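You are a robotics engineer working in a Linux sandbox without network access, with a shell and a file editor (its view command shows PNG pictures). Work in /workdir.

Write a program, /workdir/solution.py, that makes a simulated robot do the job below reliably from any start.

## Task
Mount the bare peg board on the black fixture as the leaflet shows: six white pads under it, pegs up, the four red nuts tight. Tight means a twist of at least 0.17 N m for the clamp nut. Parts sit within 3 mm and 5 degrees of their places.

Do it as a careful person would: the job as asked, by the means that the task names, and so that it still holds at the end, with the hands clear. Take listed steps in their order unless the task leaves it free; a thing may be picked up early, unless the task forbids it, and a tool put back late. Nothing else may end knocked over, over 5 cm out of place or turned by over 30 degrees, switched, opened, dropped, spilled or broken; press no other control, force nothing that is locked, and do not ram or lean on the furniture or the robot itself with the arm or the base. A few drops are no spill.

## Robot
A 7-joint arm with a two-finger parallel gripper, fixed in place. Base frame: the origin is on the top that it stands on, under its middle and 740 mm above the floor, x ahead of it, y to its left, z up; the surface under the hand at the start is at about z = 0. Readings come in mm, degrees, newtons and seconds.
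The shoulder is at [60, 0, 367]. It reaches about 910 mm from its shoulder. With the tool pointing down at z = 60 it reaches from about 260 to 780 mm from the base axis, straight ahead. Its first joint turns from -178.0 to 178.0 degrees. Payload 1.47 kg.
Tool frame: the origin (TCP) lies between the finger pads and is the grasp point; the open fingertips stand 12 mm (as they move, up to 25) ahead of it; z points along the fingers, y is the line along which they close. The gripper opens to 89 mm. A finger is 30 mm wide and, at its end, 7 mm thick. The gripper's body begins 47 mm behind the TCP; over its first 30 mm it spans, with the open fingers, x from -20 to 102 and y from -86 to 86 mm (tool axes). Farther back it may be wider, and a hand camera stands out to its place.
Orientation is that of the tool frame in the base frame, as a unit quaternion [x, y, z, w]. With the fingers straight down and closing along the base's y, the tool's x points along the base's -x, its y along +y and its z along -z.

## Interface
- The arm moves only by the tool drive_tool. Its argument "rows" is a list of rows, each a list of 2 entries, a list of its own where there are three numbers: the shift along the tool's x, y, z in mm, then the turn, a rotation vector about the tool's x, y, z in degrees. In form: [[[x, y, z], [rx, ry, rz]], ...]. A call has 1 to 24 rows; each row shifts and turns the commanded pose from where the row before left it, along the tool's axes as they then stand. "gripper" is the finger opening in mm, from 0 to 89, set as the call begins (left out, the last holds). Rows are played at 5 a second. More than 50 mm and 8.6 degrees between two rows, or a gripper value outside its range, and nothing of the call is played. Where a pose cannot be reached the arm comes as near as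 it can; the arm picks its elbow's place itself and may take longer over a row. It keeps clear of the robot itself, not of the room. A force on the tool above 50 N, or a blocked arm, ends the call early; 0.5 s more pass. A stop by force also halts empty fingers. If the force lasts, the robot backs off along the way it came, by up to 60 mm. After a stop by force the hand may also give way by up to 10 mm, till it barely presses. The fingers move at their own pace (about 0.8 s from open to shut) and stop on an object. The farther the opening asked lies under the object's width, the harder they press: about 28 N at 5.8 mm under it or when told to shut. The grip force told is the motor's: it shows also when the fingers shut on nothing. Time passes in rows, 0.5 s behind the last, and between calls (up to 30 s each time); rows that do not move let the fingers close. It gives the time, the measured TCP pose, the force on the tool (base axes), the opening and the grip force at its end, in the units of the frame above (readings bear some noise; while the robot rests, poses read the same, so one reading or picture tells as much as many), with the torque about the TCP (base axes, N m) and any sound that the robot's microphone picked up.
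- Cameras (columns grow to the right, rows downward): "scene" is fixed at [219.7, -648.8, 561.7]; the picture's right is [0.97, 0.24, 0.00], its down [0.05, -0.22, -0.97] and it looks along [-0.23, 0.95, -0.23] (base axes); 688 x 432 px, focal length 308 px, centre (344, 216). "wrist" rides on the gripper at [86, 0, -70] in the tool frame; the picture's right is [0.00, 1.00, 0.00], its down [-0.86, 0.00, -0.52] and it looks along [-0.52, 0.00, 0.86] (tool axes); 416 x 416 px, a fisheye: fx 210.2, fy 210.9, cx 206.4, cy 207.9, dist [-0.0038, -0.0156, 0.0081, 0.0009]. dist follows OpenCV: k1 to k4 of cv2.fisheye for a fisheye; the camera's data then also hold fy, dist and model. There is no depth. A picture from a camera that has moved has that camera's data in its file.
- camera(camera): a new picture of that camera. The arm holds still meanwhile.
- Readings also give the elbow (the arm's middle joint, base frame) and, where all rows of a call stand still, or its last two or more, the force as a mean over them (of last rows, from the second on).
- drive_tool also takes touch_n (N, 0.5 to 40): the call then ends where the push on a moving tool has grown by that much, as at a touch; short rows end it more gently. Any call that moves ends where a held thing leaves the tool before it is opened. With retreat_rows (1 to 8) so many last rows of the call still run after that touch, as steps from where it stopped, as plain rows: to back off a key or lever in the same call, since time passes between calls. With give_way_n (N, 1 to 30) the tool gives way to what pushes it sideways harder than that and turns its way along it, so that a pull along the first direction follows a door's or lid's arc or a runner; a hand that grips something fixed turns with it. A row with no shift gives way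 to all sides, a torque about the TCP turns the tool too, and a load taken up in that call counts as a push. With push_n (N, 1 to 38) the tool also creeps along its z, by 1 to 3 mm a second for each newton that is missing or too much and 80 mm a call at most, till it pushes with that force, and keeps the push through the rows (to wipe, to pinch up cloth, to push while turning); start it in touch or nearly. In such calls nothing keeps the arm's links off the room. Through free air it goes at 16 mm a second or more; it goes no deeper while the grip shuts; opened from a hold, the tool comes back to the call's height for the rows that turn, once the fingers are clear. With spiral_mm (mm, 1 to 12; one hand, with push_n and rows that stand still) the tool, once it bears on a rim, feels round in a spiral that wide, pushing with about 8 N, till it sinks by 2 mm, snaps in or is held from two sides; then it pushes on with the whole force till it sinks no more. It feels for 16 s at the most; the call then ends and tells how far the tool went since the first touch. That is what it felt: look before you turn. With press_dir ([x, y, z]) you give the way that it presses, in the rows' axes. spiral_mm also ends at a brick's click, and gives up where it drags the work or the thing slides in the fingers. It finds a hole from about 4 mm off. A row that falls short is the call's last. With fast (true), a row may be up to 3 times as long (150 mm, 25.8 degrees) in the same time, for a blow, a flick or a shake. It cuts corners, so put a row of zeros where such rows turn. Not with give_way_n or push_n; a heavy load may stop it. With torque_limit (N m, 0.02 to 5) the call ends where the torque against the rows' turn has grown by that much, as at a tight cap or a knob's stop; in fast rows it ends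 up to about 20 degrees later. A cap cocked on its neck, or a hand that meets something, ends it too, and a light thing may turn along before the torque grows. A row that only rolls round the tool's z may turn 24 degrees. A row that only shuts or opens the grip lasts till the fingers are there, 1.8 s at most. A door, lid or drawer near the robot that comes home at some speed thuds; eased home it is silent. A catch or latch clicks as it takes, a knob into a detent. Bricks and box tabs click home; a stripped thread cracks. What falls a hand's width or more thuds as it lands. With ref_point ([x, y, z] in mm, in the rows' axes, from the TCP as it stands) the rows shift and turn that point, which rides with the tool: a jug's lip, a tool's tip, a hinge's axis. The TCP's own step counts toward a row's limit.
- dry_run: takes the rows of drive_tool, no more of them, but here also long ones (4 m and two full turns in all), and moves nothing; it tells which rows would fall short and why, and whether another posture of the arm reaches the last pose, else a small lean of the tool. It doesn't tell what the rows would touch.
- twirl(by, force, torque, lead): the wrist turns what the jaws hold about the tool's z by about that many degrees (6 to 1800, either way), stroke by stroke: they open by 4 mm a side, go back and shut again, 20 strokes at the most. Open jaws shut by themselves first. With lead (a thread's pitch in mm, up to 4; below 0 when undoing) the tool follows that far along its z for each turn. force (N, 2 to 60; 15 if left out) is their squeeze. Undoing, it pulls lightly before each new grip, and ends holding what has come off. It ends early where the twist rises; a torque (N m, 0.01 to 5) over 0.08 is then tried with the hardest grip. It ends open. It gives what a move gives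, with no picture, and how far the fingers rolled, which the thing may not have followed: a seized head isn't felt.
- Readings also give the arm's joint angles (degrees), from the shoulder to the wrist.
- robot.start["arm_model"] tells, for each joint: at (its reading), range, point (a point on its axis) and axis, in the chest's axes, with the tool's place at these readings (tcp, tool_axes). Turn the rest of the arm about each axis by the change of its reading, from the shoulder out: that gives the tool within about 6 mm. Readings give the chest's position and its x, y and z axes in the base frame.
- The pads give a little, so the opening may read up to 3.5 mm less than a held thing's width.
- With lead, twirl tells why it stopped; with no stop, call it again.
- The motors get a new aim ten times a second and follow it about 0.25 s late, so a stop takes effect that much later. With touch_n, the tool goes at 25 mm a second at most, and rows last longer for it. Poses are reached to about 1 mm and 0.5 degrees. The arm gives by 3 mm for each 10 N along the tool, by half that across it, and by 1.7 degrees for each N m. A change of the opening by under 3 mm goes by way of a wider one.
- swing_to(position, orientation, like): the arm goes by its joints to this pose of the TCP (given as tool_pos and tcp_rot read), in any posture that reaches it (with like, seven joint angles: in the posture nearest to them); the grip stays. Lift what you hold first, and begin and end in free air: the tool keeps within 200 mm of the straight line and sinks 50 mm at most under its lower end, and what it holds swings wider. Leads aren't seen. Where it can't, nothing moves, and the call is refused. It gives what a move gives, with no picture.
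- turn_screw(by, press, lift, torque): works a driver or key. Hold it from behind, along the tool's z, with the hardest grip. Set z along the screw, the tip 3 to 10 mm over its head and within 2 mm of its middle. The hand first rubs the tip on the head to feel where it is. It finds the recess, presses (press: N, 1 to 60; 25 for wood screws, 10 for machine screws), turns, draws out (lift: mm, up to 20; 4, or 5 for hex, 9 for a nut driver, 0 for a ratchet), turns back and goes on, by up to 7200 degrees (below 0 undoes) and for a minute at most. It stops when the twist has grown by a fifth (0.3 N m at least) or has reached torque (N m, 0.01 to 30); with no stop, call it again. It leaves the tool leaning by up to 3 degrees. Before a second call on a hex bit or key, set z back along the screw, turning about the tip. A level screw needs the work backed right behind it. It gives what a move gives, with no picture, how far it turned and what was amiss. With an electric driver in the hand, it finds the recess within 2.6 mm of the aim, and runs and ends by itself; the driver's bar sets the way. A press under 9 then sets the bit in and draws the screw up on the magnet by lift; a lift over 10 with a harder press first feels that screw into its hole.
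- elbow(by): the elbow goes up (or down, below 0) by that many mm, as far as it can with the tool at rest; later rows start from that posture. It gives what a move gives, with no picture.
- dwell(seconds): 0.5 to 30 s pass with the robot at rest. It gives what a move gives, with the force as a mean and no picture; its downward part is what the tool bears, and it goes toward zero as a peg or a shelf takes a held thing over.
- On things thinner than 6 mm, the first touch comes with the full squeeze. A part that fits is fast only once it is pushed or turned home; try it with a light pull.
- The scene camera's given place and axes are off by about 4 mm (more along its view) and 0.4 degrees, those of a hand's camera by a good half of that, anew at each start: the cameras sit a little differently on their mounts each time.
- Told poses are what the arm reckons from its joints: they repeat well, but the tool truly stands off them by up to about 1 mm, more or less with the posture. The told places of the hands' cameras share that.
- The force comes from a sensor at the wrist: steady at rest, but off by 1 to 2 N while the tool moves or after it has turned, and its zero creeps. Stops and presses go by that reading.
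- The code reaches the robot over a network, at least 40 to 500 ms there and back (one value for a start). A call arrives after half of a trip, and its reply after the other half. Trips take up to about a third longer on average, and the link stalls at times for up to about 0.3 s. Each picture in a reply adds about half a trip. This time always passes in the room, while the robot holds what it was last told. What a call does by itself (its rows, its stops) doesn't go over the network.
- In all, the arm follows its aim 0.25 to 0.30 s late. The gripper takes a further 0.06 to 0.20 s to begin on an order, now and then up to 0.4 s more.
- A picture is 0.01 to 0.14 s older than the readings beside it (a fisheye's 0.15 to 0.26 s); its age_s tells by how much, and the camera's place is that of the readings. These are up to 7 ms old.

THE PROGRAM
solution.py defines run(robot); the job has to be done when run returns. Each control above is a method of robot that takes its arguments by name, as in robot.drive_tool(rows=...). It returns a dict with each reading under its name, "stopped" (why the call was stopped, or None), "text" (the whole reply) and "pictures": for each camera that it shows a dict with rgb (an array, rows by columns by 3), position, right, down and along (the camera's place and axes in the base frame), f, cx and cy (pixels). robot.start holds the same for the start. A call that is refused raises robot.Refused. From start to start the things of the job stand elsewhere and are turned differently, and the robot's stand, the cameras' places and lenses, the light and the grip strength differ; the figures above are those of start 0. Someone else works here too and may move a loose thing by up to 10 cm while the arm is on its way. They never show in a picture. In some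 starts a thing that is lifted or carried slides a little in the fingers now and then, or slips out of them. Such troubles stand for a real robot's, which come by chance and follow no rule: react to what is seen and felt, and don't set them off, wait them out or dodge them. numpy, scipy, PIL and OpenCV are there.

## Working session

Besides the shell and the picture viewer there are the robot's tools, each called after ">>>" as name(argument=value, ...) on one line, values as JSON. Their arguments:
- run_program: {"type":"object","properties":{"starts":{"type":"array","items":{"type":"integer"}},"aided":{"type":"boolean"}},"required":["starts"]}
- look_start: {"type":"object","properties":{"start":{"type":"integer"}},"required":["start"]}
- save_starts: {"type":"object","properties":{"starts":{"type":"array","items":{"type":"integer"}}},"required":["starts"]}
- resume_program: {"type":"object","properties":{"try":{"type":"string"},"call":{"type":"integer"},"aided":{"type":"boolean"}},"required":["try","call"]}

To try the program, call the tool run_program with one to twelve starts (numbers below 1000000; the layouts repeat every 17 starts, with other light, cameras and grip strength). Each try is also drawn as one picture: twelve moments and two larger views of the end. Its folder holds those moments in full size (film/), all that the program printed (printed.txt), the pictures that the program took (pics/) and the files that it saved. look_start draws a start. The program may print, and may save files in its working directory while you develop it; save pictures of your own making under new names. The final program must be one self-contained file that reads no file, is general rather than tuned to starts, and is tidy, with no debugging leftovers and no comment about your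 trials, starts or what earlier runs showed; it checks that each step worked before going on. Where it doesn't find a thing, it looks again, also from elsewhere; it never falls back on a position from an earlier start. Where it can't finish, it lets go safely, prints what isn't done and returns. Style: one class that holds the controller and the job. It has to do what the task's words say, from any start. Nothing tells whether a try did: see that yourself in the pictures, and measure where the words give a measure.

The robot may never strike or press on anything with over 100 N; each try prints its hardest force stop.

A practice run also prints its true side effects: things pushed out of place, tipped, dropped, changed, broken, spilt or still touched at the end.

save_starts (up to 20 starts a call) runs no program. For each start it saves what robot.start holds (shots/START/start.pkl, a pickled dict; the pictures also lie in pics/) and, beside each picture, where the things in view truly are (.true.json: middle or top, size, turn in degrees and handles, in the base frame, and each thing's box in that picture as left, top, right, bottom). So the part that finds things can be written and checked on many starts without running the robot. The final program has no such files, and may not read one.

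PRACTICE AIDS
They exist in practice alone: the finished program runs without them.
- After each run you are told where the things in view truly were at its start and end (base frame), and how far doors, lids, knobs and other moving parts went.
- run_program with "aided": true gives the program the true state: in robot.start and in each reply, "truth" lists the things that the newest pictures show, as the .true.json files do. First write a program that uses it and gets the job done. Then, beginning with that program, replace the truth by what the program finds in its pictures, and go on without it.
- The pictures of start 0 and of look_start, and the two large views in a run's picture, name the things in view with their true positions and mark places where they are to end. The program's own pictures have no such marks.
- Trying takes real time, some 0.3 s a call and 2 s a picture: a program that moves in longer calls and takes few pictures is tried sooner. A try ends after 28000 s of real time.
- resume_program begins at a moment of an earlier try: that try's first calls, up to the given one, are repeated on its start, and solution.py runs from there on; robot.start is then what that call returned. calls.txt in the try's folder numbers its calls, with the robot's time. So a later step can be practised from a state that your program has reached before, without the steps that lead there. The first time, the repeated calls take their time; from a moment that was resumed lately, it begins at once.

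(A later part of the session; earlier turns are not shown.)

```bash
cd /workdir/dev; for f in c1.py v1.py v4.py v6.py v7.py; do echo "=== $f"; cat $f; done
```

```text
=== c1.py
import sys,pickle,json,numpy as np,cv2,time
sys.path.insert(0,'dev')
from cam import *
def top(pic,c,z,half,res,yaw=0):
    n=int(2*half/res)+1
    g=(np.arange(n)-(n-1)/2)*res
    X,Y=np.meshgrid(g,g)
    a=np.radians(yaw)
    P=np.stack([c[0]+X*np.cos(a)-Y*np.sin(a),c[1]+X*np.sin(a)+Y*np.cos(a),np.full_like(X,z)],-1)
    uv=project(pic,P).astype(np.float32)
    h,w=pic['rgb'].shape[:2]
    ok=(uv[...,0]>1)&(uv[...,0]<w-2)&(uv[...,1]>1)&(uv[...,1]<h-2)&((P-pic['position'])@pic['along']>1)
    if pic.get('model')=='fisheye':
        ok&=(np.hypot(uv[...,0]-pic['cx'],uv[...,1]-pic['cy'])<215)&(uv[...,1]<345)
    return cv2.remap(pic['rgb'],uv[...,0],uv[...,1],cv2.INTER_LINEAR),ok,P
def rects(pic,size,z,c,half,res):
    out=[]
    for yaw in range(0,180,5):
        im,ok,P=top(pic,c,z,half,res,yaw)
        L=np.log(im.astype(np.float32).mean(2)+8); ok=ok.astype(np.float32)
        def mean(A,w,h,dx=0,dy=0):
            k=(int(w/res)|1,int(h/res)|1)
            m=cv2.blur(ok,k); r=np.where(m>0.4,cv2.blur(A*ok,k)/np.maximum(m,1e-3),np.nan)
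            return np.roll(r,(-int(round(dy/res)),-int(round(dx/res))),(0,1))
        a,b=size
        inner=mean(L,a-16,b-16); sd=np.sqrt(np.maximum(mean(L*L,a-16,b-16)-inner**2,0))
        sides=np.stack([mean(L,20,b,s*(a/2+22),0) for s in(-1,1)]+[mean(L,a,20,0,s*(b/2+22)) for s in(-1,1)])-inner
        sides=np.nan_to_num(sides,nan=0.3)
        sc=np.nan_to_num(sides.min(0)*0.5+sides.mean(0)*0.5-1.5*sd,nan=-9)
        for k in range(3):
            i=np.unravel_index(sc.argmax(),sc.shape); out.append((sc[i],P[i][:2],yaw))
            sc[np.linalg.norm(P[...,:2]-P[i][:2],axis=-1)<120]=-9
    out.sort(key=lambda t:-t[0]); res_=[]
    for o in out:
        if all(np.linalg.norm(o[1]-r[1])>120 for r in res_): res_.append(o)
    return res_[:3]
for s in range(34):
    st=pickle.load(open(f'shots/{s}/start.pkl','rb'))
    b=[t for c in('scene','wrist') for t in json.load(open(f'shots/{s}/pics/000_{c}.true.json'))['things'] if 'bare' in t['name']][0]
    a=np.radians(b['yaw']); f=np.array(b['centre'][:2])-275*np.array([np.cos(a),np.sin(a)])
    t=time.time()
    line=f'{s} {f.round()} {b["yaw"]} '
    for c in('scene','wrist'):
        r=rects(st['pictures'][c],(230,174),12,(250,0),750,6)
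        line+=f'| {c} '+' '.join(f'{sc:.2f}:{np.linalg.norm(p-f):.0f}/{(y-b["yaw"]+90)%180-90:.0f}' for sc,p,y in r)
    print(line,round(time.time()-t,1))
=== v1.py
import sys,pickle,numpy as np,cv2,time
from types import SimpleNamespace as Record
from scipy.optimize import least_squares
from scipy.spatial.transform import Rotation
from scipy.ndimage import gaussian_filter1d
def spin(deg):
    c,s=np.cos(np.radians(deg)),np.sin(np.radians(deg)); return np.array([[c,-s,0],[s,c,0],[0,0,1.]])
def rotvec(v): return cv2.Rodrigues(np.radians(np.array(v,float)))[0]
def mkview(o,name='wrist',width=89):
    pic=o['pictures'][name]
    v=Record(pic=pic,rgb=pic['rgb'].astype(np.float32),p0=np.array(pic['position'],float),R0=np.column_stack([pic['right'],pic['down'],pic['along']]),width=width,truth=o.get('truth'))
    v.p,v.R=v.p0,v.R0; v.grey=v.rgb.mean(2)
    h,w=v.grey.shape; U,V=np.meshgrid(np.arange(w),np.arange(h))
    ok=np.ones((h,w),bool)
    if name=='wrist':
        ok=(np.hypot(U-pic['cx'],V-pic['cy'])<222)&(V<325)
        side=np.abs(U-pic['cx'])
        ok&=~((V>225)&(side>0.92*width-14-0.12*np.maximum(V-240,0)))
    ok[[0,1,-2,-1]]=False; ok[:,[0,1,-2,-1]]=False
    v.ok=ok.astype(np.float32); return v
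def seat(v,m): v.p=v.p0+v.R0@m[:3]; v.R=v.R0@rotvec(m[3:6])
def project(v,P):
    d=(P-v.p)@v.R; pic=v.pic
    r=np.hypot(d[...,0],d[...,1])+1e-9; t=np.arctan2(r,d[...,2])
    if pic.get('model')=='fisheye':
        k=pic['dist'];t2=t*t; s=t*(1+t2*(k[0]+t2*(k[1]+t2*(k[2]+t2*k[3]))))/r
    else: s=np.tan(np.minimum(t,1.5))/r
    return np.stack([pic['cx']+pic['f']*s*d[...,0],pic['cy']+pic.get('fy',pic['f'])*s*d[...,1]],-1)
def sample(im,uv,mode=cv2.INTER_LINEAR):
    m=uv.astype(np.float32); sh=m.shape[:-1]; m=m.reshape(sh[0],-1,2)
    return cv2.remap(im,m,None,mode).reshape(sh+im.shape[2:])
def outline(size,step=6,gap=12):
    P=[];N=[]
    for k in range(4):
        n=spin(90*k)[:,0]; t=spin(90*k)[:,1]; a,b=size[k%2]/2,size[1-k%2]/2
        s=np.arange(-b+gap,b-gap+1,step); P.append(n*a+s[:,None]*t); N.append(np.tile(n,(len(s),1)))
    return np.vstack(P),np.vstack(N)
def edges(v,P,N,reach):
    uv=project(v,P); tan=project(v,P+np.cross([0,0,1],N))-uv; tan/=np.linalg.norm(tan,axis=1,keepdims=True)
    n=tan[:,::-1]*[1,-1]; gain=((project(v,P+N)-uv)*n).sum(1); n*=np.sign(gain)[:,None]
    t=np.arange(-reach,reach+0.01,0.25)
    G=uv[:,None,None]+t[None,:,None,None]*n[:,None,None]+np.arange(-2,3)[None,None,:,None]*tan[:,None,None]
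    prof=sample(v.grey,G,cv2.INTER_CUBIC).mean(2); ok=sample(v.ok,G).min(2)
    g=gaussian_filter1d(prof,2.5,axis=1,order=1)*4
    sc=g/(prof+10)*(ok>0.9)
    i=np.clip(sc.argmax(1),1,len(t)-2); r=np.arange(len(i))
    for _ in range(8): i=np.clip(i+np.argmax(np.stack([g[r,i-1],g[r,i],g[r,i+1]]),0)-1,1,len(t)-2)
    a,b,c=g[r,i-1],g[r,i],g[r,i+1]; off=t[i]+0.25*np.clip((a-c)/np.minimum(2*(a-2*b+c),-1e-6),-1,1)
    good=(sc[r,i]>0.08)&(i>1)&(i<len(t)-2)&(ok[r,np.minimum(i+6,len(t)-1)]>0.9)&(ok[r,np.maximum(i-6,0)]>0.9)
    return uv+off[:,None]*n,n,good
def calib(views,f,size=(230,174),free_size=False,verbose=False):
    x=np.r_[np.zeros(6),f[0],f[1],f[2],12,0,size]
    x0=x.copy()
    sig=np.array([8,8,8,1.5,1.5,1.5,1e3,1e3,1e3,1.0,0.5]+[5 if free_size else 1e-3]*2)
    P0,N0=outline(size)
    def model(x):
        P=P0+N0*((np.abs(N0[:,:2])@(x[11:13]-size))/2)[:,None]
        return P@spin(x[8]).T+[x[6],x[7],x[9]],N0@spin(x[8]).T
    for reach in(22,8,4,4):
        P,N=model(x); M=[]
        for v in views:
            seat(v,x); uv,n,good=edges(v,P,N,reach); good&=((v.p-P)*N).sum(1)<0; M.append((uv,n,good))
        def res(x):
            P,N=model(x); out=[]
            for v,(uv,n,good) in zip(views,M):
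                seat(v,x); out.append((((project(v,P)-uv)*n).sum(1)+x[10])[good])
            return np.r_[np.concatenate(out),(x-x0)/sig*0.7]
        s=least_squares(res,x,loss='soft_l1',f_scale=reach/16,x_scale=np.minimum(sig,1)); x=s.x
    r=res(x)[:-13]
    if verbose:
        P,N=model(x)
        for v,(uv,n,good) in zip(views,M):
            e=((project(v,P)-uv)*n).sum(1)+x[10]
            print('    ',[ (round(float(np.median(e[m])),2) if m.sum()>3 else None) for k in range(4) for m in [good&(N0@spin(90*k)[:,0]>0.9)]])
    return x,np.median(np.abs(r)),len(r)
def load(s,names,run='013'): return [mkview(pickle.load(open(f'runs/{run}_start{s}/{n}.pkl','rb')),width=48 if n[:3] in('pad','nut') else 89) for n in names]
def truef(s,run='013'):
    st=pickle.load(open(f'runs/{run}_start{s}/start.pkl','rb')); b=[t for t in st['truth'] if 'bare' in t['name']][0]
    return np.r_[(np.array(b['centre'])-spin(b['yaw'])@[275,0,0])[:2],b['yaw']]
STARTS=[0,4,5,6,7,8,9,13,14,2]
if __name__=='__main__':
    np.set_printoptions(precision=2,suppress=True,linewidth=200)
    for s in STARTS:
        V=load(s,[f'cal{i}' for i in range(6)]); f=truef(s); t=time.time()
        x,e,n=calib(V,f+[8,-8,3],free_size=True,verbose=s in(0,5))
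        print(s,x[:6],x[6:9]-f,x[9:],round(e,3),n,round(time.time()-t,1))
=== v4.py
import sys; sys.path.insert(0,'dev')
from v1 import *
def cal(s):
    V=load(s,[f'cal{i}' for i in range(6)]+['high','ring0','ring1','ring2']); return calib(V,truef(s),size=(236,176))[0]
if __name__=='__main__':
    tiles=[];acc=0
    for s in [6,5,2]:
        x=cal(s); v=load(s,['brd1'])[0]; seat(v,x)
        c=np.r_[x[6:8],0]+spin(x[8])@[275,0,0]
        X,Y=np.meshgrid(np.arange(-125,125.01,0.25),np.arange(95,-95.01,-0.25))
        P=np.stack([X,Y,X*0+46],-1)@spin(x[8]).T+c
        uv=project(v,P); im=sample(v.rgb,uv,cv2.INTER_CUBIC)
        L=np.log(v.grey+10); r=np.abs(cv2.GaussianBlur(L,(0,0),0.7)-cv2.GaussianBlur(L,(0,0),2.0))
        rr=np.clip(sample(r,uv,cv2.INTER_CUBIC)*255/0.06,0,255)
        a=np.clip(im[...,::-1]*1.4,0,255).astype(np.uint8).copy()
        for i in range(-3,4):
            for j in range(-2,3): cv2.circle(a,(int(500+112*i),int(380+112*j)),2,(0,255,0),-1)
        tiles.append(np.hstack([a,np.repeat(rr[...,None],3,2).astype(np.uint8)]))
    cv2.imwrite('dev/a.png',np.vstack(tiles[:2]))
=== v6.py
import sys; sys.path.insert(0,'dev')
from v4 import *
from scipy.optimize import minimize
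def tint_of(v):
    L=np.log(cv2.GaussianBlur(v.rgb,(0,0),0.8)+4)
    c1=L[...,2]-L[...,:2].mean(2); c2=L[...,0]-L[...,1]
    m=(v.ok>0)&(v.grey>np.percentile(v.grey[v.ok>0],45))
    return np.median(c1[m]),np.median(c2[m])
def feats(v,tint):
    S=cv2.GaussianBlur(v.rgb,(0,0),0.7); L=np.log(S+4)
    v.pale=L[...,2]-L[...,:2].mean(2)-tint[0]; v.red=L[...,0]-L[...,1]-tint[1]
    v.table=((np.abs(v.pale)<0.055)&(np.abs(v.red)<0.06)&(v.ok>0)).astype(np.float32)
    v.level=np.median(v.grey[v.table>0])
    def high(im,k,scale):
        q=np.clip(im*scale+60,0,255).astype(np.uint8); base=(cv2.medianBlur(q,k).astype(np.float32)-59.5)/scale
        return im-base,base
    e,_=high(((S[...,2]+4)-np.exp(tint[0])*(S[...,:2].mean(2)+4))/v.level,17,600)
    l,base=high(S.mean(2)/v.level,11,120)
    v.clear=((np.clip(e/0.035,-1,1)+np.clip(l/0.06,-1,1)*(base<0.65))*v.ok).astype(np.float32)
def board_points():
    holes=np.array([[x,y,0] for x in range(-84,85,28) for y in range(-56,57,28)],float)
    ring=np.vstack([np.array([[10,t,0] for t in(-2.6,0,2.6)])@spin(45*k).T for k in range(8)])
    pegs=np.array([[x,y,2.5] for x in range(-98,99,28) for y in range(-70,71,28)],float)
    dot=np.array([[1,0,0],[0,1,0],[-1,0,0],[0,-1,0.]])
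    rim=outline((221,165),2,6)[0]+[0,0,-1]
    return np.vstack([(holes[:,None]+ring).reshape(-1,3),(pegs[:,None]+dot).reshape(-1,3),rim])
BP=board_points()
def top(v,im,c,R,half,res):
    X,Y=np.meshgrid(np.arange(-half[0],half[0]+.01,res),np.arange(-half[1],half[1]+.01,res))
    P=c+X[...,None]*R[:,0]+Y[...,None]*R[:,1]
    return sample(im,project(v,P)),P
def coarse(views,c,yaws,reach):
    res=1.5; T=np.zeros((121,161),np.float32)
    np.add.at(T,(np.round(BP[:,1]/res+60).astype(int),np.round(BP[:,0]/res+80).astype(int)),1/len(BP)); T=cv2.GaussianBlur(T,(0,0),0.8)
    best=[]
    for yaw in yaws:
        S=0
        for v in views:
            im,P=top(v,v.clear,c,spin(yaw),(120+reach,90+reach),res); S=S+im/len(views)
        M=cv2.matchTemplate(S,T,cv2.TM_CCORR); i,j=np.unravel_index(M.argmax(),M.shape)
        M2=M.copy(); M2[max(0,i-8):i+9,max(0,j-8):j+9]=-1
        best.append((M[i,j],P[i+60,j+80],yaw,M2.max()))
    return max(best,key=lambda b:b[0])
def fine(views,c,R,free):
    scale=np.array([1,1,2,1,1,0.6]); x=np.zeros(len(free))
    def pose(x):
        d=np.zeros(6); d[free]=x; d*=scale; return c+d[:3],rotvec(d[3:])@R
    for blur in(2.0,0.7):
        ims=[cv2.GaussianBlur(v.clear,(0,0),blur) for v in views]
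        def cost(x):
            p,Q=pose(x); P=BP@Q.T+p
            return -np.mean([sample(im,project(v,P)[None],cv2.INTER_CUBIC).mean() for v,im in zip(views,ims)])
        s=minimize(cost,x,method='Nelder-Mead',options=dict(initial_simplex=x+np.vstack([x*0,np.eye(len(x))*blur]),xatol=0.03,fatol=1e-4,maxfev=600)); x=s.x
    return (*pose(x),-s.fun)
if __name__=='__main__':
    np.set_printoptions(precision=2,suppress=True,linewidth=200)
    for s in STARTS:
        x=cal(s); tint=tint_of(load(s,['cal0'])[0]); V=load(s,['high','brd0','brd1'])
        for v in V: seat(v,x); feats(v,tint)
        c=np.r_[x[6:8],0]+spin(x[8])@[275,0,46.25]
        for name,vs in(('high',V[:1]),('0',V[1:2]),('1',V[2:]),('01',V[1:])):
            t=time.time(); sc,p,yaw,sc2=coarse(vs,c+[10,-7,0],np.arange(-90,90,3)+x[8]+1,90)
            p3,R3,s3=fine(vs,p,spin(yaw),[0,1,5]); p6,R6,s6=fine(vs,p3,R3,list(range(6)))
            F=spin(x[8]); rv=lambda R:Rotation.from_matrix(F.T@R).as_rotvec(degrees=True)
            print(s,name,f'{sc:.2f}/{sc2:.2f}',(p-c)@F,round(yaw-x[8]),'|',((p3-c)@F)[:2],rv(R3)[2:],f'{s3:.2f} |',(p6-c)@F,rv(R6),f'{s6:.2f}',round(time.time()-t,1))
=== v7.py
import sys,glob,os; sys.path.insert(0,'dev')
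from v6 import *
def kern(r0,r1,res):
    n=int(r1/res)+1; g=np.arange(-n,n+1)*res; r=np.hypot(*np.meshgrid(g,g))
    k=np.clip((r1-r)/res+0.5,0,1)*(np.clip((r-r0)/res+0.5,0,1) if r0 else 1); return (k/k.sum()).astype(np.float32)
def mean(im,r0,r1,res): return cv2.filter2D(im,-1,kern(r0,r1,res),borderType=cv2.BORDER_CONSTANT)
I3=np.eye(3)
def hole(v,c,R,reach):
    im,P=top(v,v.rgb[...,0].copy(),c,R,(reach+8,)*2,0.25)
    ring=mean(im,4.8,7,0.25); sc=(ring-mean(im,0,2.8,0.25))/(ring+5)
    sc[np.linalg.norm(P-c,axis=-1)>reach]=-1
    i=np.unravel_index(sc.argmax(),sc.shape); return P[i],sc[i]
def hexscore(v,c):
    a=np.radians(np.arange(360.)); n=np.stack([np.cos(a),np.sin(a),0*a],-1); t=np.cross([0,0,1],n)
    step=max(1.0,0.8*np.linalg.norm(v.p-c)/v.pic['f'])
    P=c+n[:,None,None]*(15.5+step*np.array([-1,1]))[None,:,None,None]+t[:,None,None]*np.linspace(-7,7,9)[None,None,:,None]
    uv=project(v,P); L=np.log(sample(v.grey,uv,cv2.INTER_CUBIC)+8); C=sample(v.pale,uv)
    d=np.abs((L[:,0]-L[:,1]).mean(1))+3*(C[:,0]-C[:,1]).mean(1)
    return (d*np.exp(6j*a)).mean()
def spot(v,kind):
    h=dict(pad=14,nut=16)[kind]; half=min(420,1.7*v.p[2]); c=np.r_[v.p[:2],h/2]
    if kind=='pad': f=(v.pale>0.055)&(v.pale<0.19)&(np.abs(v.red+0.03)<0.08)&(v.grey>0.25*v.level)
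    else: f=v.red>0.45
    im,P=top(v,np.dstack([f*v.ok,v.table,v.ok]).astype(np.float32),c,I3,(half,half),2)
    F,T,OK=cv2.split(im); r=dict(pad=13,nut=11)[kind]
    inner=mean(F,0,r,2); ok=mean(OK,r+14,r+20,2)+1e-3; same=mean(F,r+14,r+20,2)/ok; tab=mean(T,r+14,r+20,2)/ok
    sc=mean(F,0,r+5,2)-0.5*same; out=[]
    for i,j in zip(*np.nonzero((sc>=cv2.dilate(sc,np.ones((11,11))))&(inner>0.7)&(same<0.42)&(tab>0.3))):
        if any(np.linalg.norm(P[i,j,:2]-o.blob[:2])<20 for o in out): continue
        p,con=hole(v,np.r_[P[i,j,:2],h],I3,8)
        out.append(Record(kind=kind,blob=P[i,j],p=p,con=con,inner=inner[i,j],same=same[i,j],tab=tab[i,j],hex=hexscore(v,p-[0,0,2.5]) if kind=='pad' else 0))
    return out
if __name__=='__main__':
    np.set_printoptions(precision=2,suppress=True,linewidth=200)
    rec=[]
    for s in STARTS:
        x=cal(s); tint=tint_of(load(s,['cal0'])[0]); off=x[6:8]-truef(s)[:2]
        for f in sorted(glob.glob(f'runs/013_start{s}/*.pkl')):
            n=os.path.basename(f)[:-4]
            if n in('start','scene'): continue
            v=load(s,[n])[0]; seat(v,x); feats(v,tint)
            for kind in('pad','nut'):
                T=[t for t in v.truth if t['name'].endswith(kind)]; D=spot(v,kind); used=set()
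                for d in D:
                    e=[np.linalg.norm(d.p[:2]-off-t['centre'][:2]) for t in T]; k=int(np.argmin(e)) if e else -1
                    rng=np.linalg.norm(v.p-d.p); ang=np.degrees(np.arccos((v.p[2]-d.p[2])/rng))
                    if k<0 or e[k]>14: print('FALSE',s,n,kind,d.p,f'con {d.con:.2f} in {d.inner:.2f} same {d.same:.2f} tab {d.tab:.2f} rng {rng:.0f} ang {ang:.0f}'); continue
                    used.add(k); u=(d.p-v.p)[:2]; u/=np.linalg.norm(u); er=d.p[:2]-off-T[k]['centre'][:2]
                    rec.append((kind=='pad',rng,ang,er@u,er@[-u[1],u[0]],d.con,(np.degrees(np.angle(d.hex))/6-T[k]['yaw']+30)%60-30,abs(d.hex),d.same,d.tab,n[:3] in('pad','nut'),s))
                for k,t in enumerate(T):
                    c=np.array(t['centre']); rng=np.linalg.norm(v.p-c); ang=np.degrees(np.arccos((v.p[2]-7)/rng))
                    if k not in used and ang<50 and sample(v.ok,project(v,c+np.array([[[20,0,0],[-20,0,0],[0,20,0],[0,-20,0]]]))).min()>0.9 and n[:3]!='brd': print('miss',s,n,kind,c,round(rng),round(ang))
    rec=np.array(rec); np.save('dev/rec.npy',rec)
    for pad in(1,0):
        for r0,r1 in((0,190),(190,300),(300,400),(400,700)):
            for a0,a1 in((0,25),(25,42),(42,70)):
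                m=rec[(rec[:,0]==pad)&(rec[:,1]>r0)&(rec[:,1]<=r1)&(rec[:,2]>a0)&(rec[:,2]<=a1)]
                if len(m): print('pad' if pad else 'nut',r0,a0,len(m),'along',m[:,3].mean().round(2),m[:,3].std().round(2),'side',m[:,4].std().round(2),'con',np.percentile(m[:,5],[0,5,50]),'yaw',np.percentile(abs(m[:,6]),[50,90,100]) if pad else '','hex',np.percentile(m[:,7],[5,50])*100 if pad else '')
```

```bash
cd /workdir; cat dev/list.py; python dev/list.py | head -120; cat dev/mont.py; cat runs/013_start0/calls.txt | head -60
```

```text
import json,pickle,numpy as np
for s in range(17):
    st=pickle.load(open(f'shots/{s}/start.pkl','rb'))
    T={}
    for c in('scene','wrist'):
        for t in json.load(open(f'shots/{s}/pics/000_{c}.true.json'))['things']:
            T[(t['name'],tuple(t['centre']))]=t
    print('---',s,st['tool_pos'],st['tcp_rot'],st['joint angles'],'scene',st['pictures']['scene']['position'],st['pictures']['scene']['f'], st['chest position'])
    by={}
    for (n,c),t in sorted(T.items()):
        by.setdefault(n,[]).append((int(c[0]),int(c[1]),int(c[2]))+((t['yaw'],t['size']) if n not in('spacer pad','clamp nut') else ()))
    for n,v in by.items():
        if n in('spacer pad','clamp nut','bare peg board','fixture leaflet') or 'fix' in n: print('  ',n,v)
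    print('   others',[n for n in by if n not in('spacer pad','clamp nut','bare peg board','fixture leaflet')])
--- 0 [457.7, -66.6, 340.5] [0.0, 1.0, 0.0, -0.001] [-97.7, -52.8, 66.1, 124.6, 46.9, 85.6, 131.4] scene [ 219.7 -648.8  561.7] 308.4 [-0.0, -0.0, 367.0]
   bare peg board [(735, 240, 47, 0.0, [223.0, 167.0, 7.0])]
   clamp nut [(324, 279, 8), (471, 10, 8), (575, 46, 8), (622, 183, 8)]
   spacer pad [(155, 313, 7), (191, 151, 7), (226, 315, 7), (263, 390, 7), (311, 146, 7), (381, 102, 7)]
   others []
--- 1 [320.5, 345.9, 354.8] [0.001, 1.0, 0.0, 0.0] [46.6, -8.0, 6.0, 121.0, 0.9, 66.9, -127.7] scene [ 220.2 -649.2  721.2] 284.2 [0.0, -0.0, 367.0]
   bare peg board [(785, 290, 47, 0.0, [223.0, 167.0, 7.0])]
   clamp nut [(323, 272, 8), (587, 390, 8), (649, 216, 8), (666, 330, 8)]
   fixture leaflet [(579, 561, 133, 4.0, [420.0, 193.0, 265.0])]
   spacer pad [(196, 276, 7), (278, 329, 7), (347, 359, 7), (363, 36, 7), (488, 79, 7), (496, 147, 7)]
   others ['black resistor block', 'brown led block', 'four-stud bridge', 'three-stud bridge']
--- 2 [415.0, 53.0, 329.7] [0.001, 1.0, 0.0, 0.0] [83.7, -50.8, -58.7, 134.6, -42.1, 80.9, -134.2] scene [ 50.5 499.3 561.1] 253.2 [-0.0, 0.1, 366.9]
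   bare peg board [(685, 290, 47, 0.0, [223.0, 167.0, 7.0])]
   clamp nut [(90, 302, 8), (278, 372, 8), (577, 320, 8), (587, 251, 8)]
   spacer pad [(138, 460, 7), (209, 322, 7), (275, 217, 7), (286, 156, 7), (325, 61, 7), (500, 163, 7)]
   others []
--- 3 [320.4, 372.6, 282.4] [0.0, 1.0, -0.001, 0.0] [49.3, 0.1, 5.8, 124.5, 0.0, 55.5, -125.0] scene [ 399.7 -498.8  561.6] 292.5 [-0.1, 0.2, 367.0]
   bare peg board [(685, 290, 47, 0.0, [223.0, 167.0, 7.0])]
   clamp nut [(185, 222, 8), (338, 174, 8), (544, 278, 8), (604, 314, 8)]
   fixture leaflet [(550, 540, 133, -1.0, [420.0, 193.0, 265.0])]
   spacer pad [(123, 230, 7), (245, 177, 7), (253, 422, 7), (255, 365, 7), (262, 274, 7), (424, 140, 7)]
   others ['brown led block', 'four-stud bridge']
--- 4 [117.0, -465.2, 304.9] [0.0, 1.0, 0.0, 0.0] [-82.0, 1.1, -1.0, 119.4, 0.0, 59.5, 97.0] scene [ 399.6 -499.7  721. ] 337.9 [-0.0, -0.1, 366.9]
   bare peg board [(240, -685, 47, -90.0, [223.0, 167.0, 7.0])]
   clamp nut [(55, -459, 8), (232, -193, 8), (319, -202, 8), (375, -174, 8)]
   spacer pad [(55, -195, 7), (77, -292, 7), (142, -170, 7), (361, -316, 7), (363, -496, 7), (363, -120, 7)]
   others []
--- 5 [359.5, 140.0, 345.5] [0.0, 1.0, 0.0, -0.002] [56.7, -31.8, -26.9, 139.8, -14.5, 69.8, -141.5] scene [220.3 499.2 561.1] 278.1 [-0.1, -0.0, 367.0]
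   bare peg board [(685, 290, 47, 0.0, [223.0, 167.0, 7.0])]
   clamp nut [(308, 419, 8), (425, 398, 8), (571, 309, 8), (610, 431, 8)]
   spacer pad [(166, 247, 7), (239, 376, 7), (240, 226, 7), (242, 143, 7), (346, 168, 7), (481, 112, 7)]
   others []
--- 6 [434.5, 58.1, 334.5] [0.0, 1.0, -0.001, 0.0] [85.5, -45.4, -61.1, 130.8, -39.6, 78.6, -137.0] scene [ 50.5 499.1 561.5] 292.6 [0.1, 0.1, 367.0]
   bare peg board [(654, -315, 47, -45.0, [223.0, 167.0, 7.0])]
   clamp nut [(371, -254, 8), (520, -9, 8), (560, -222, 8), (608, -76, 8)]
   fixture leaflet [(675, 69, 133, -45.0, [420.0, 193.0, 265.0])]
   spacer pad [(228, 136, 7), (259, -140, 7), (266, 13, 7), (323, -188, 7), (354, 74, 7), (370, -9, 7)]
   others ['black resistor block', 'brown led block', 'four-stud bridge', 'three-stud bridge']
--- 7 [457.6, 70.1, 278.9] [0.001, 1.0, 0.0, 0.0] [87.5, -31.7, -70.8, 133.3, -33.9, 62.7, -143.1] scene [ 50.5 499.1 561.3] 326.8 [0.0, -0.2, 367.1]
   bare peg board [(835, 240, 47, 0.0, [223.0, 167.0, 7.0])]
   clamp nut [(482, 96, 8), (690, 135, 8), (708, 202, 8), (723, 323, 8)]
   spacer pad [(325, 282, 7), (325, 338, 7), (340, 209, 7), (415, 35, 7), (467, 358, 7), (594, 68, 7)]
   others ['brown led block', 'four-stud bridge', 'three-stud bridge']
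--- 8 [85.0, 473.2, 332.1] [0.001, 1.0, 0.001, 0.0] [81.6, 0.6, 5.4, 115.4, 0.0, 63.9, -92.9] scene [219.9 500.  720.3] 247.2 [-0.1, -0.1, 366.9]
   bare peg board [(685, 290, 47, 0.0, [223.0, 167.0, 7.0])]
   clamp nut [(174, 393, 8), (384, 173, 8), (522, 400, 8), (621, 360, 8)]
   spacer pad [(93, 262, 7), (116, 393, 7), (155, 466, 7), (384, 114, 7), (452, 166, 7), (468, 430, 7)]
   others ['black resistor block', 'brown led block', 'four-stud bridge', 'three-stud bridge', 'yellow lamp block']
--- 9 [460.7, -46.1, 302.8] [0.0, 1.0, 0.0, 0.0] [-93.4, -50.7, 70.4, 129.1, 48.0, 78.6, 134.9] scene [400.1 499.3 720.9] 332.6 [-0.1, -0.1, 367.1]
   bare peg board [(685, 290, 47, 0.0, [223.0, 167.0, 7.0])]
   clamp nut [(190, 252, 8), (273, 318, 8), (459, 391, 8), (489, 441, 8)]
   spacer pad [(74, 253, 7), (185, 39, 7), (247, 400, 7), (296, 151, 7), (393, 160, 7), (481, 126, 7)]
   others []
--- 10 [524.5, -103.5, 259.6] [-0.001, 1.0, -0.001, 0.001] [63.4, 49.1, -91.5, 118.0, 52.2, 73.0, 130.5] scene [220.3 499.3 721.1] 293.1 [-0.2, 0.2, 367.0]
   bare peg board [(835, 240, 47, 0.0, [223.0, 167.0, 7.0])]
   clamp nut [(411, 325, 8), (692, 326, 8), (726, 156, 8), (793, 360, 8)]
   spacer pad [(296, 431, 7), (345, 253, 7), (351, 343, 7), (514, 369, 7), (516, 103, 7), (577, 134, 7)]
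   others []
--- 11 [213.0, 401.0, 296.1] [0.0, 1.0, 0.0, 0.0] [63.5, -5.7, 5.5, 128.5, 0.7, 57.1, -111.4] scene [  50.5 -649.1  561.3] 297.0 [0.2, -0.0, 367.0]
   bare peg board [(785, 290, 47, 0.0, [223.0, 167.0, 7.0])]
   clamp nut [(257, 297, 8), (428, 421, 8), (513, 432, 8), (675, 324, 8)]
   spacer pad [(285, 356, 7), (369, 177, 7), (370, 270, 7), (409, 89, 7), (535, 110, 7), (632, 168, 7)]
   others ['black resistor block', 'brown led block', 'four-stud bridge', 'three-stud bridge', 'yellow lamp block']
--- 12 [457.6, 70.6, 330.1] [0.001, 1.0, 0.0, 0.0] [90.3, -40.4, -66.2, 127.2, -37.8, 75.4, -138.5] scene [ 399.9 -648.8  561.8] 279.3 [0.1, -0.1, 366.9]
   bare peg board [(785, 240, 47, 0.0, [223.0, 167.0, 7.0])]
   clamp nut [(371, 169, 8), (466, 58, 8), (530, 350, 8), (647, 233, 8)]
   spacer pad [(302, 281, 7), (302, 341, 7), (320, 85, 7), (383, -54, 7), (464, 120, 7), (643, 113, 7)]
   others []
--- 13 [303.9, 226.9, 284.1] [0.0, 1.0, 0.001, 0.0] [43.5, -24.0, -0.5, 147.6, -0.2, 56.4, -136.9] scene [  50.5 -499.4  721.1] 325.7 [-0.1, -0.0, 367.0]
   bare peg board [(216, -194, 47, -135.0, [223.0, 167.0, 7.0])]
   clamp nut [(173, -274, 8), (252, -275, 8), (357, -171, 8), (587, 133, 8)]
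   spacer pad [(237, 15, 7), (292, 125, 7), (335, 199, 7), (444, -132, 7), (457, 273, 7), (526, 154, 7)]
   others ['brown led block']
--- 14 [406.6, 109.2, 358.3] [0.0, 1.0, -0.002, -0.002] [72.2, -32.5, -45.3, 132.0, -23.5, 73.8, -141.2] scene [ 220.3 -649.1  561.3] 309.1 [0.0, 0.1, 367.0]
   bare peg board [(689, -279, 47, -45.0, [223.0, 167.0, 7.0])]
   clamp nut [(340, -111, 8), (348, -47, 8), (525, 36, 8), (778, -178, 8)]
   fixture leaflet [(710, 79, 133, -44.0, [420.0, 193.0, 265.0])]
   spacer pad [(227, -60, 7), (311, -4, 7), (329, 186, 7), (388, -163, 7), (428, 147, 7), (569, -9, 7)]
   others ['black resistor block', 'brown led block', 'four-stud bridge', 'three-stud bridge']
--- 15 [456.0, 278.0, 312.8] [0.0, 1.0, 0.0, 0.0] [24.7, 3.6, 10.6, 115.2, -0.7, 61.3, -144.3] scene [  50.2 -649.   561.2] 285.0 [0.0, -0.0, 366.9]
   bare peg board [(785, 240, 47, 0.0, [223.0, 167.0, 7.0])]
   clamp nut [(280, 207, 8), (422, 135, 8), (554, 117, 8), (577, 361, 8)]
   fixture leaflet [(572, 499, 133, 1.0, [420.0, 193.0, 265.0])]
   spacer pad [(275, 393, 7), (283, 260, 7), (364, 279, 7), (380, 70, 7), (381, -2, 7), (479, 101, 7)]
   others []
--- 16 [363.5, 116.0, 276.4] [0.001, 1.0, -0.001, 0.0] [70.6, -36.3, -46.1, 148.4, -29.0, 61.9, -134.6] scene [220.  499.5 720.9] 259.0 [-0.1, -0.0, 367.0]
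   bare peg board [(685, 290, 47, 0.0, [223.0, 167.0, 7.0])]
   clamp nut [(161, 350, 8), (211, 355, 8), (288, 407, 8), (476, 164, 8)]
   spacer pad [(158, 518, 7), (173, 83, 7), (203, 237, 7), (275, 41, 7), (401, 145, 7), (408, 413, 7)]
   others ['brown led block']
import sys,cv2,numpy as np
out=sys.argv[1]; n=int(sys.argv[2]); sc=float(sys.argv[3])
ims=[cv2.resize(cv2.imread(f),None,fx=sc,fy=sc,interpolation=cv2.INTER_CUBIC) for f in sys.argv[4:]]
for im,f in zip(ims,sys.argv[4:]): cv2.putText(im,f.split('/')[-1],(3,14),0,0.5,(0,255,255),1)
h=max(i.shape[0] for i in ims);w=max(i.shape[1] for i in ims)
ims=[np.pad(i,((0,h-i.shape[0]),(0,w-i.shape[1]),(0,0))) for i in ims]
while len(ims)%n: ims.append(ims[0]*0)
cv2.imwrite(out,np.vstack([np.hstack(ims[i:i+n]) for i in range(0,len(ims),n)]))
1 0.8 s drive_tool
2 4.2 s swing_to
3 5.2 s drive_tool
4 5.3 s camera
5 5.4 s camera
6 7.3 s drive_tool
7 7.3 s camera
8 10.4 s drive_tool
9 10.4 s camera
10 13.3 s drive_tool
11 13.4 s camera
12 18.8 s drive_tool
13 20.6 s drive_tool
14 20.7 s camera
15 23.6 s drive_tool
16 23.6 s camera
17 28.5 s drive_tool
18 28.6 s camera
19 30.6 s drive_tool
20 30.7 s camera
21 32.7 s drive_tool
22 32.8 s camera
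23 34.9 s drive_tool
24 34.9 s camera
25 37.8 s drive_tool
26 37.8 s camera
27 39.7 s drive_tool
28 39.8 s camera
29 43.0 s drive_tool
30 48.0 s drive_tool
31 48.1 s camera
32 53.6 s drive_tool
33 53.7 s camera
34 56.2 s drive_tool
35 56.3 s camera
36 59.2 s drive_tool
37 59.2 s camera
38 62.5 s drive_tool
39 62.6 s camera
40 65.4 s drive_tool
```

View /workdir/start0/pics/000_scene.png

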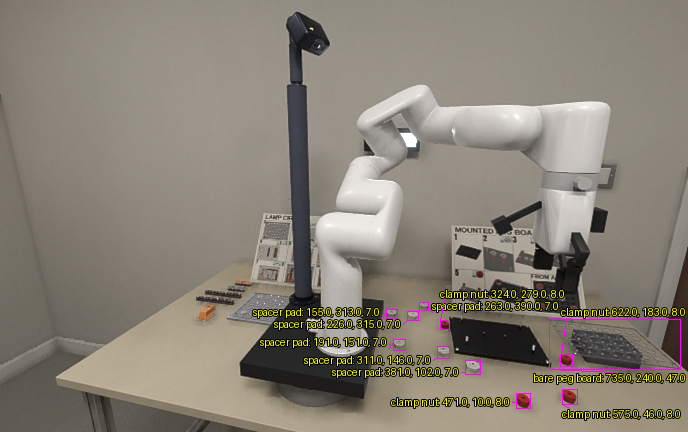

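```bash
cd /workdir; ls runs/013_start0 runs/013_start0/pics | head -80; python dev/mont.py dev/a.png 4 1 runs/013_start{0,2,4,5,6,7,8,9,13,14}/high.png runs/013_start0/pad0.png runs/013_start0/nut0.png
```

```text
runs/013_start0:
brd0.pkl
brd0.png
brd1.pkl
brd1.png
cal0.pkl
cal0.png
cal1.pkl
cal1.png
cal2.pkl
cal2.png
cal3.pkl
cal3.png
cal4.pkl
cal4.png
cal5.pkl
cal5.png
calls.txt
film
film.png
high.pkl
high.png
nut0.pkl
nut0.png
nut1.pkl
nut1.png
pad0.pkl
pad0.png
pad1.pkl
pad1.png
pad2.pkl
pad2.png
pics
printed.txt
ring0.pkl
ring0.png
ring1.pkl
ring1.png
ring2.pkl
ring2.png
scene.pkl
scene.png
solution.py
start.pkl

runs/013_start0/pics:
000_scene.json
000_scene.png
000_wrist.json
000_wrist.png
005_wrist.json
005_wrist.png
006_scene.json
006_scene.png
008_wrist.json
008_wrist.png
011_wrist.json
011_wrist.png
013_wrist.json
013_wrist.png
017_wrist.json
017_wrist.png
019_wrist.json
019_wrist.png
022_wrist.json
022_wrist.png
024_wrist.json
024_wrist.png
026_wrist.json
026_wrist.png
029_wrist.json
029_wrist.png
031_wrist.json
031_wrist.png
033_wrist.json
033_wrist.png
038_wrist.json
038_wrist.png
041_wrist.json
041_wrist.png
```

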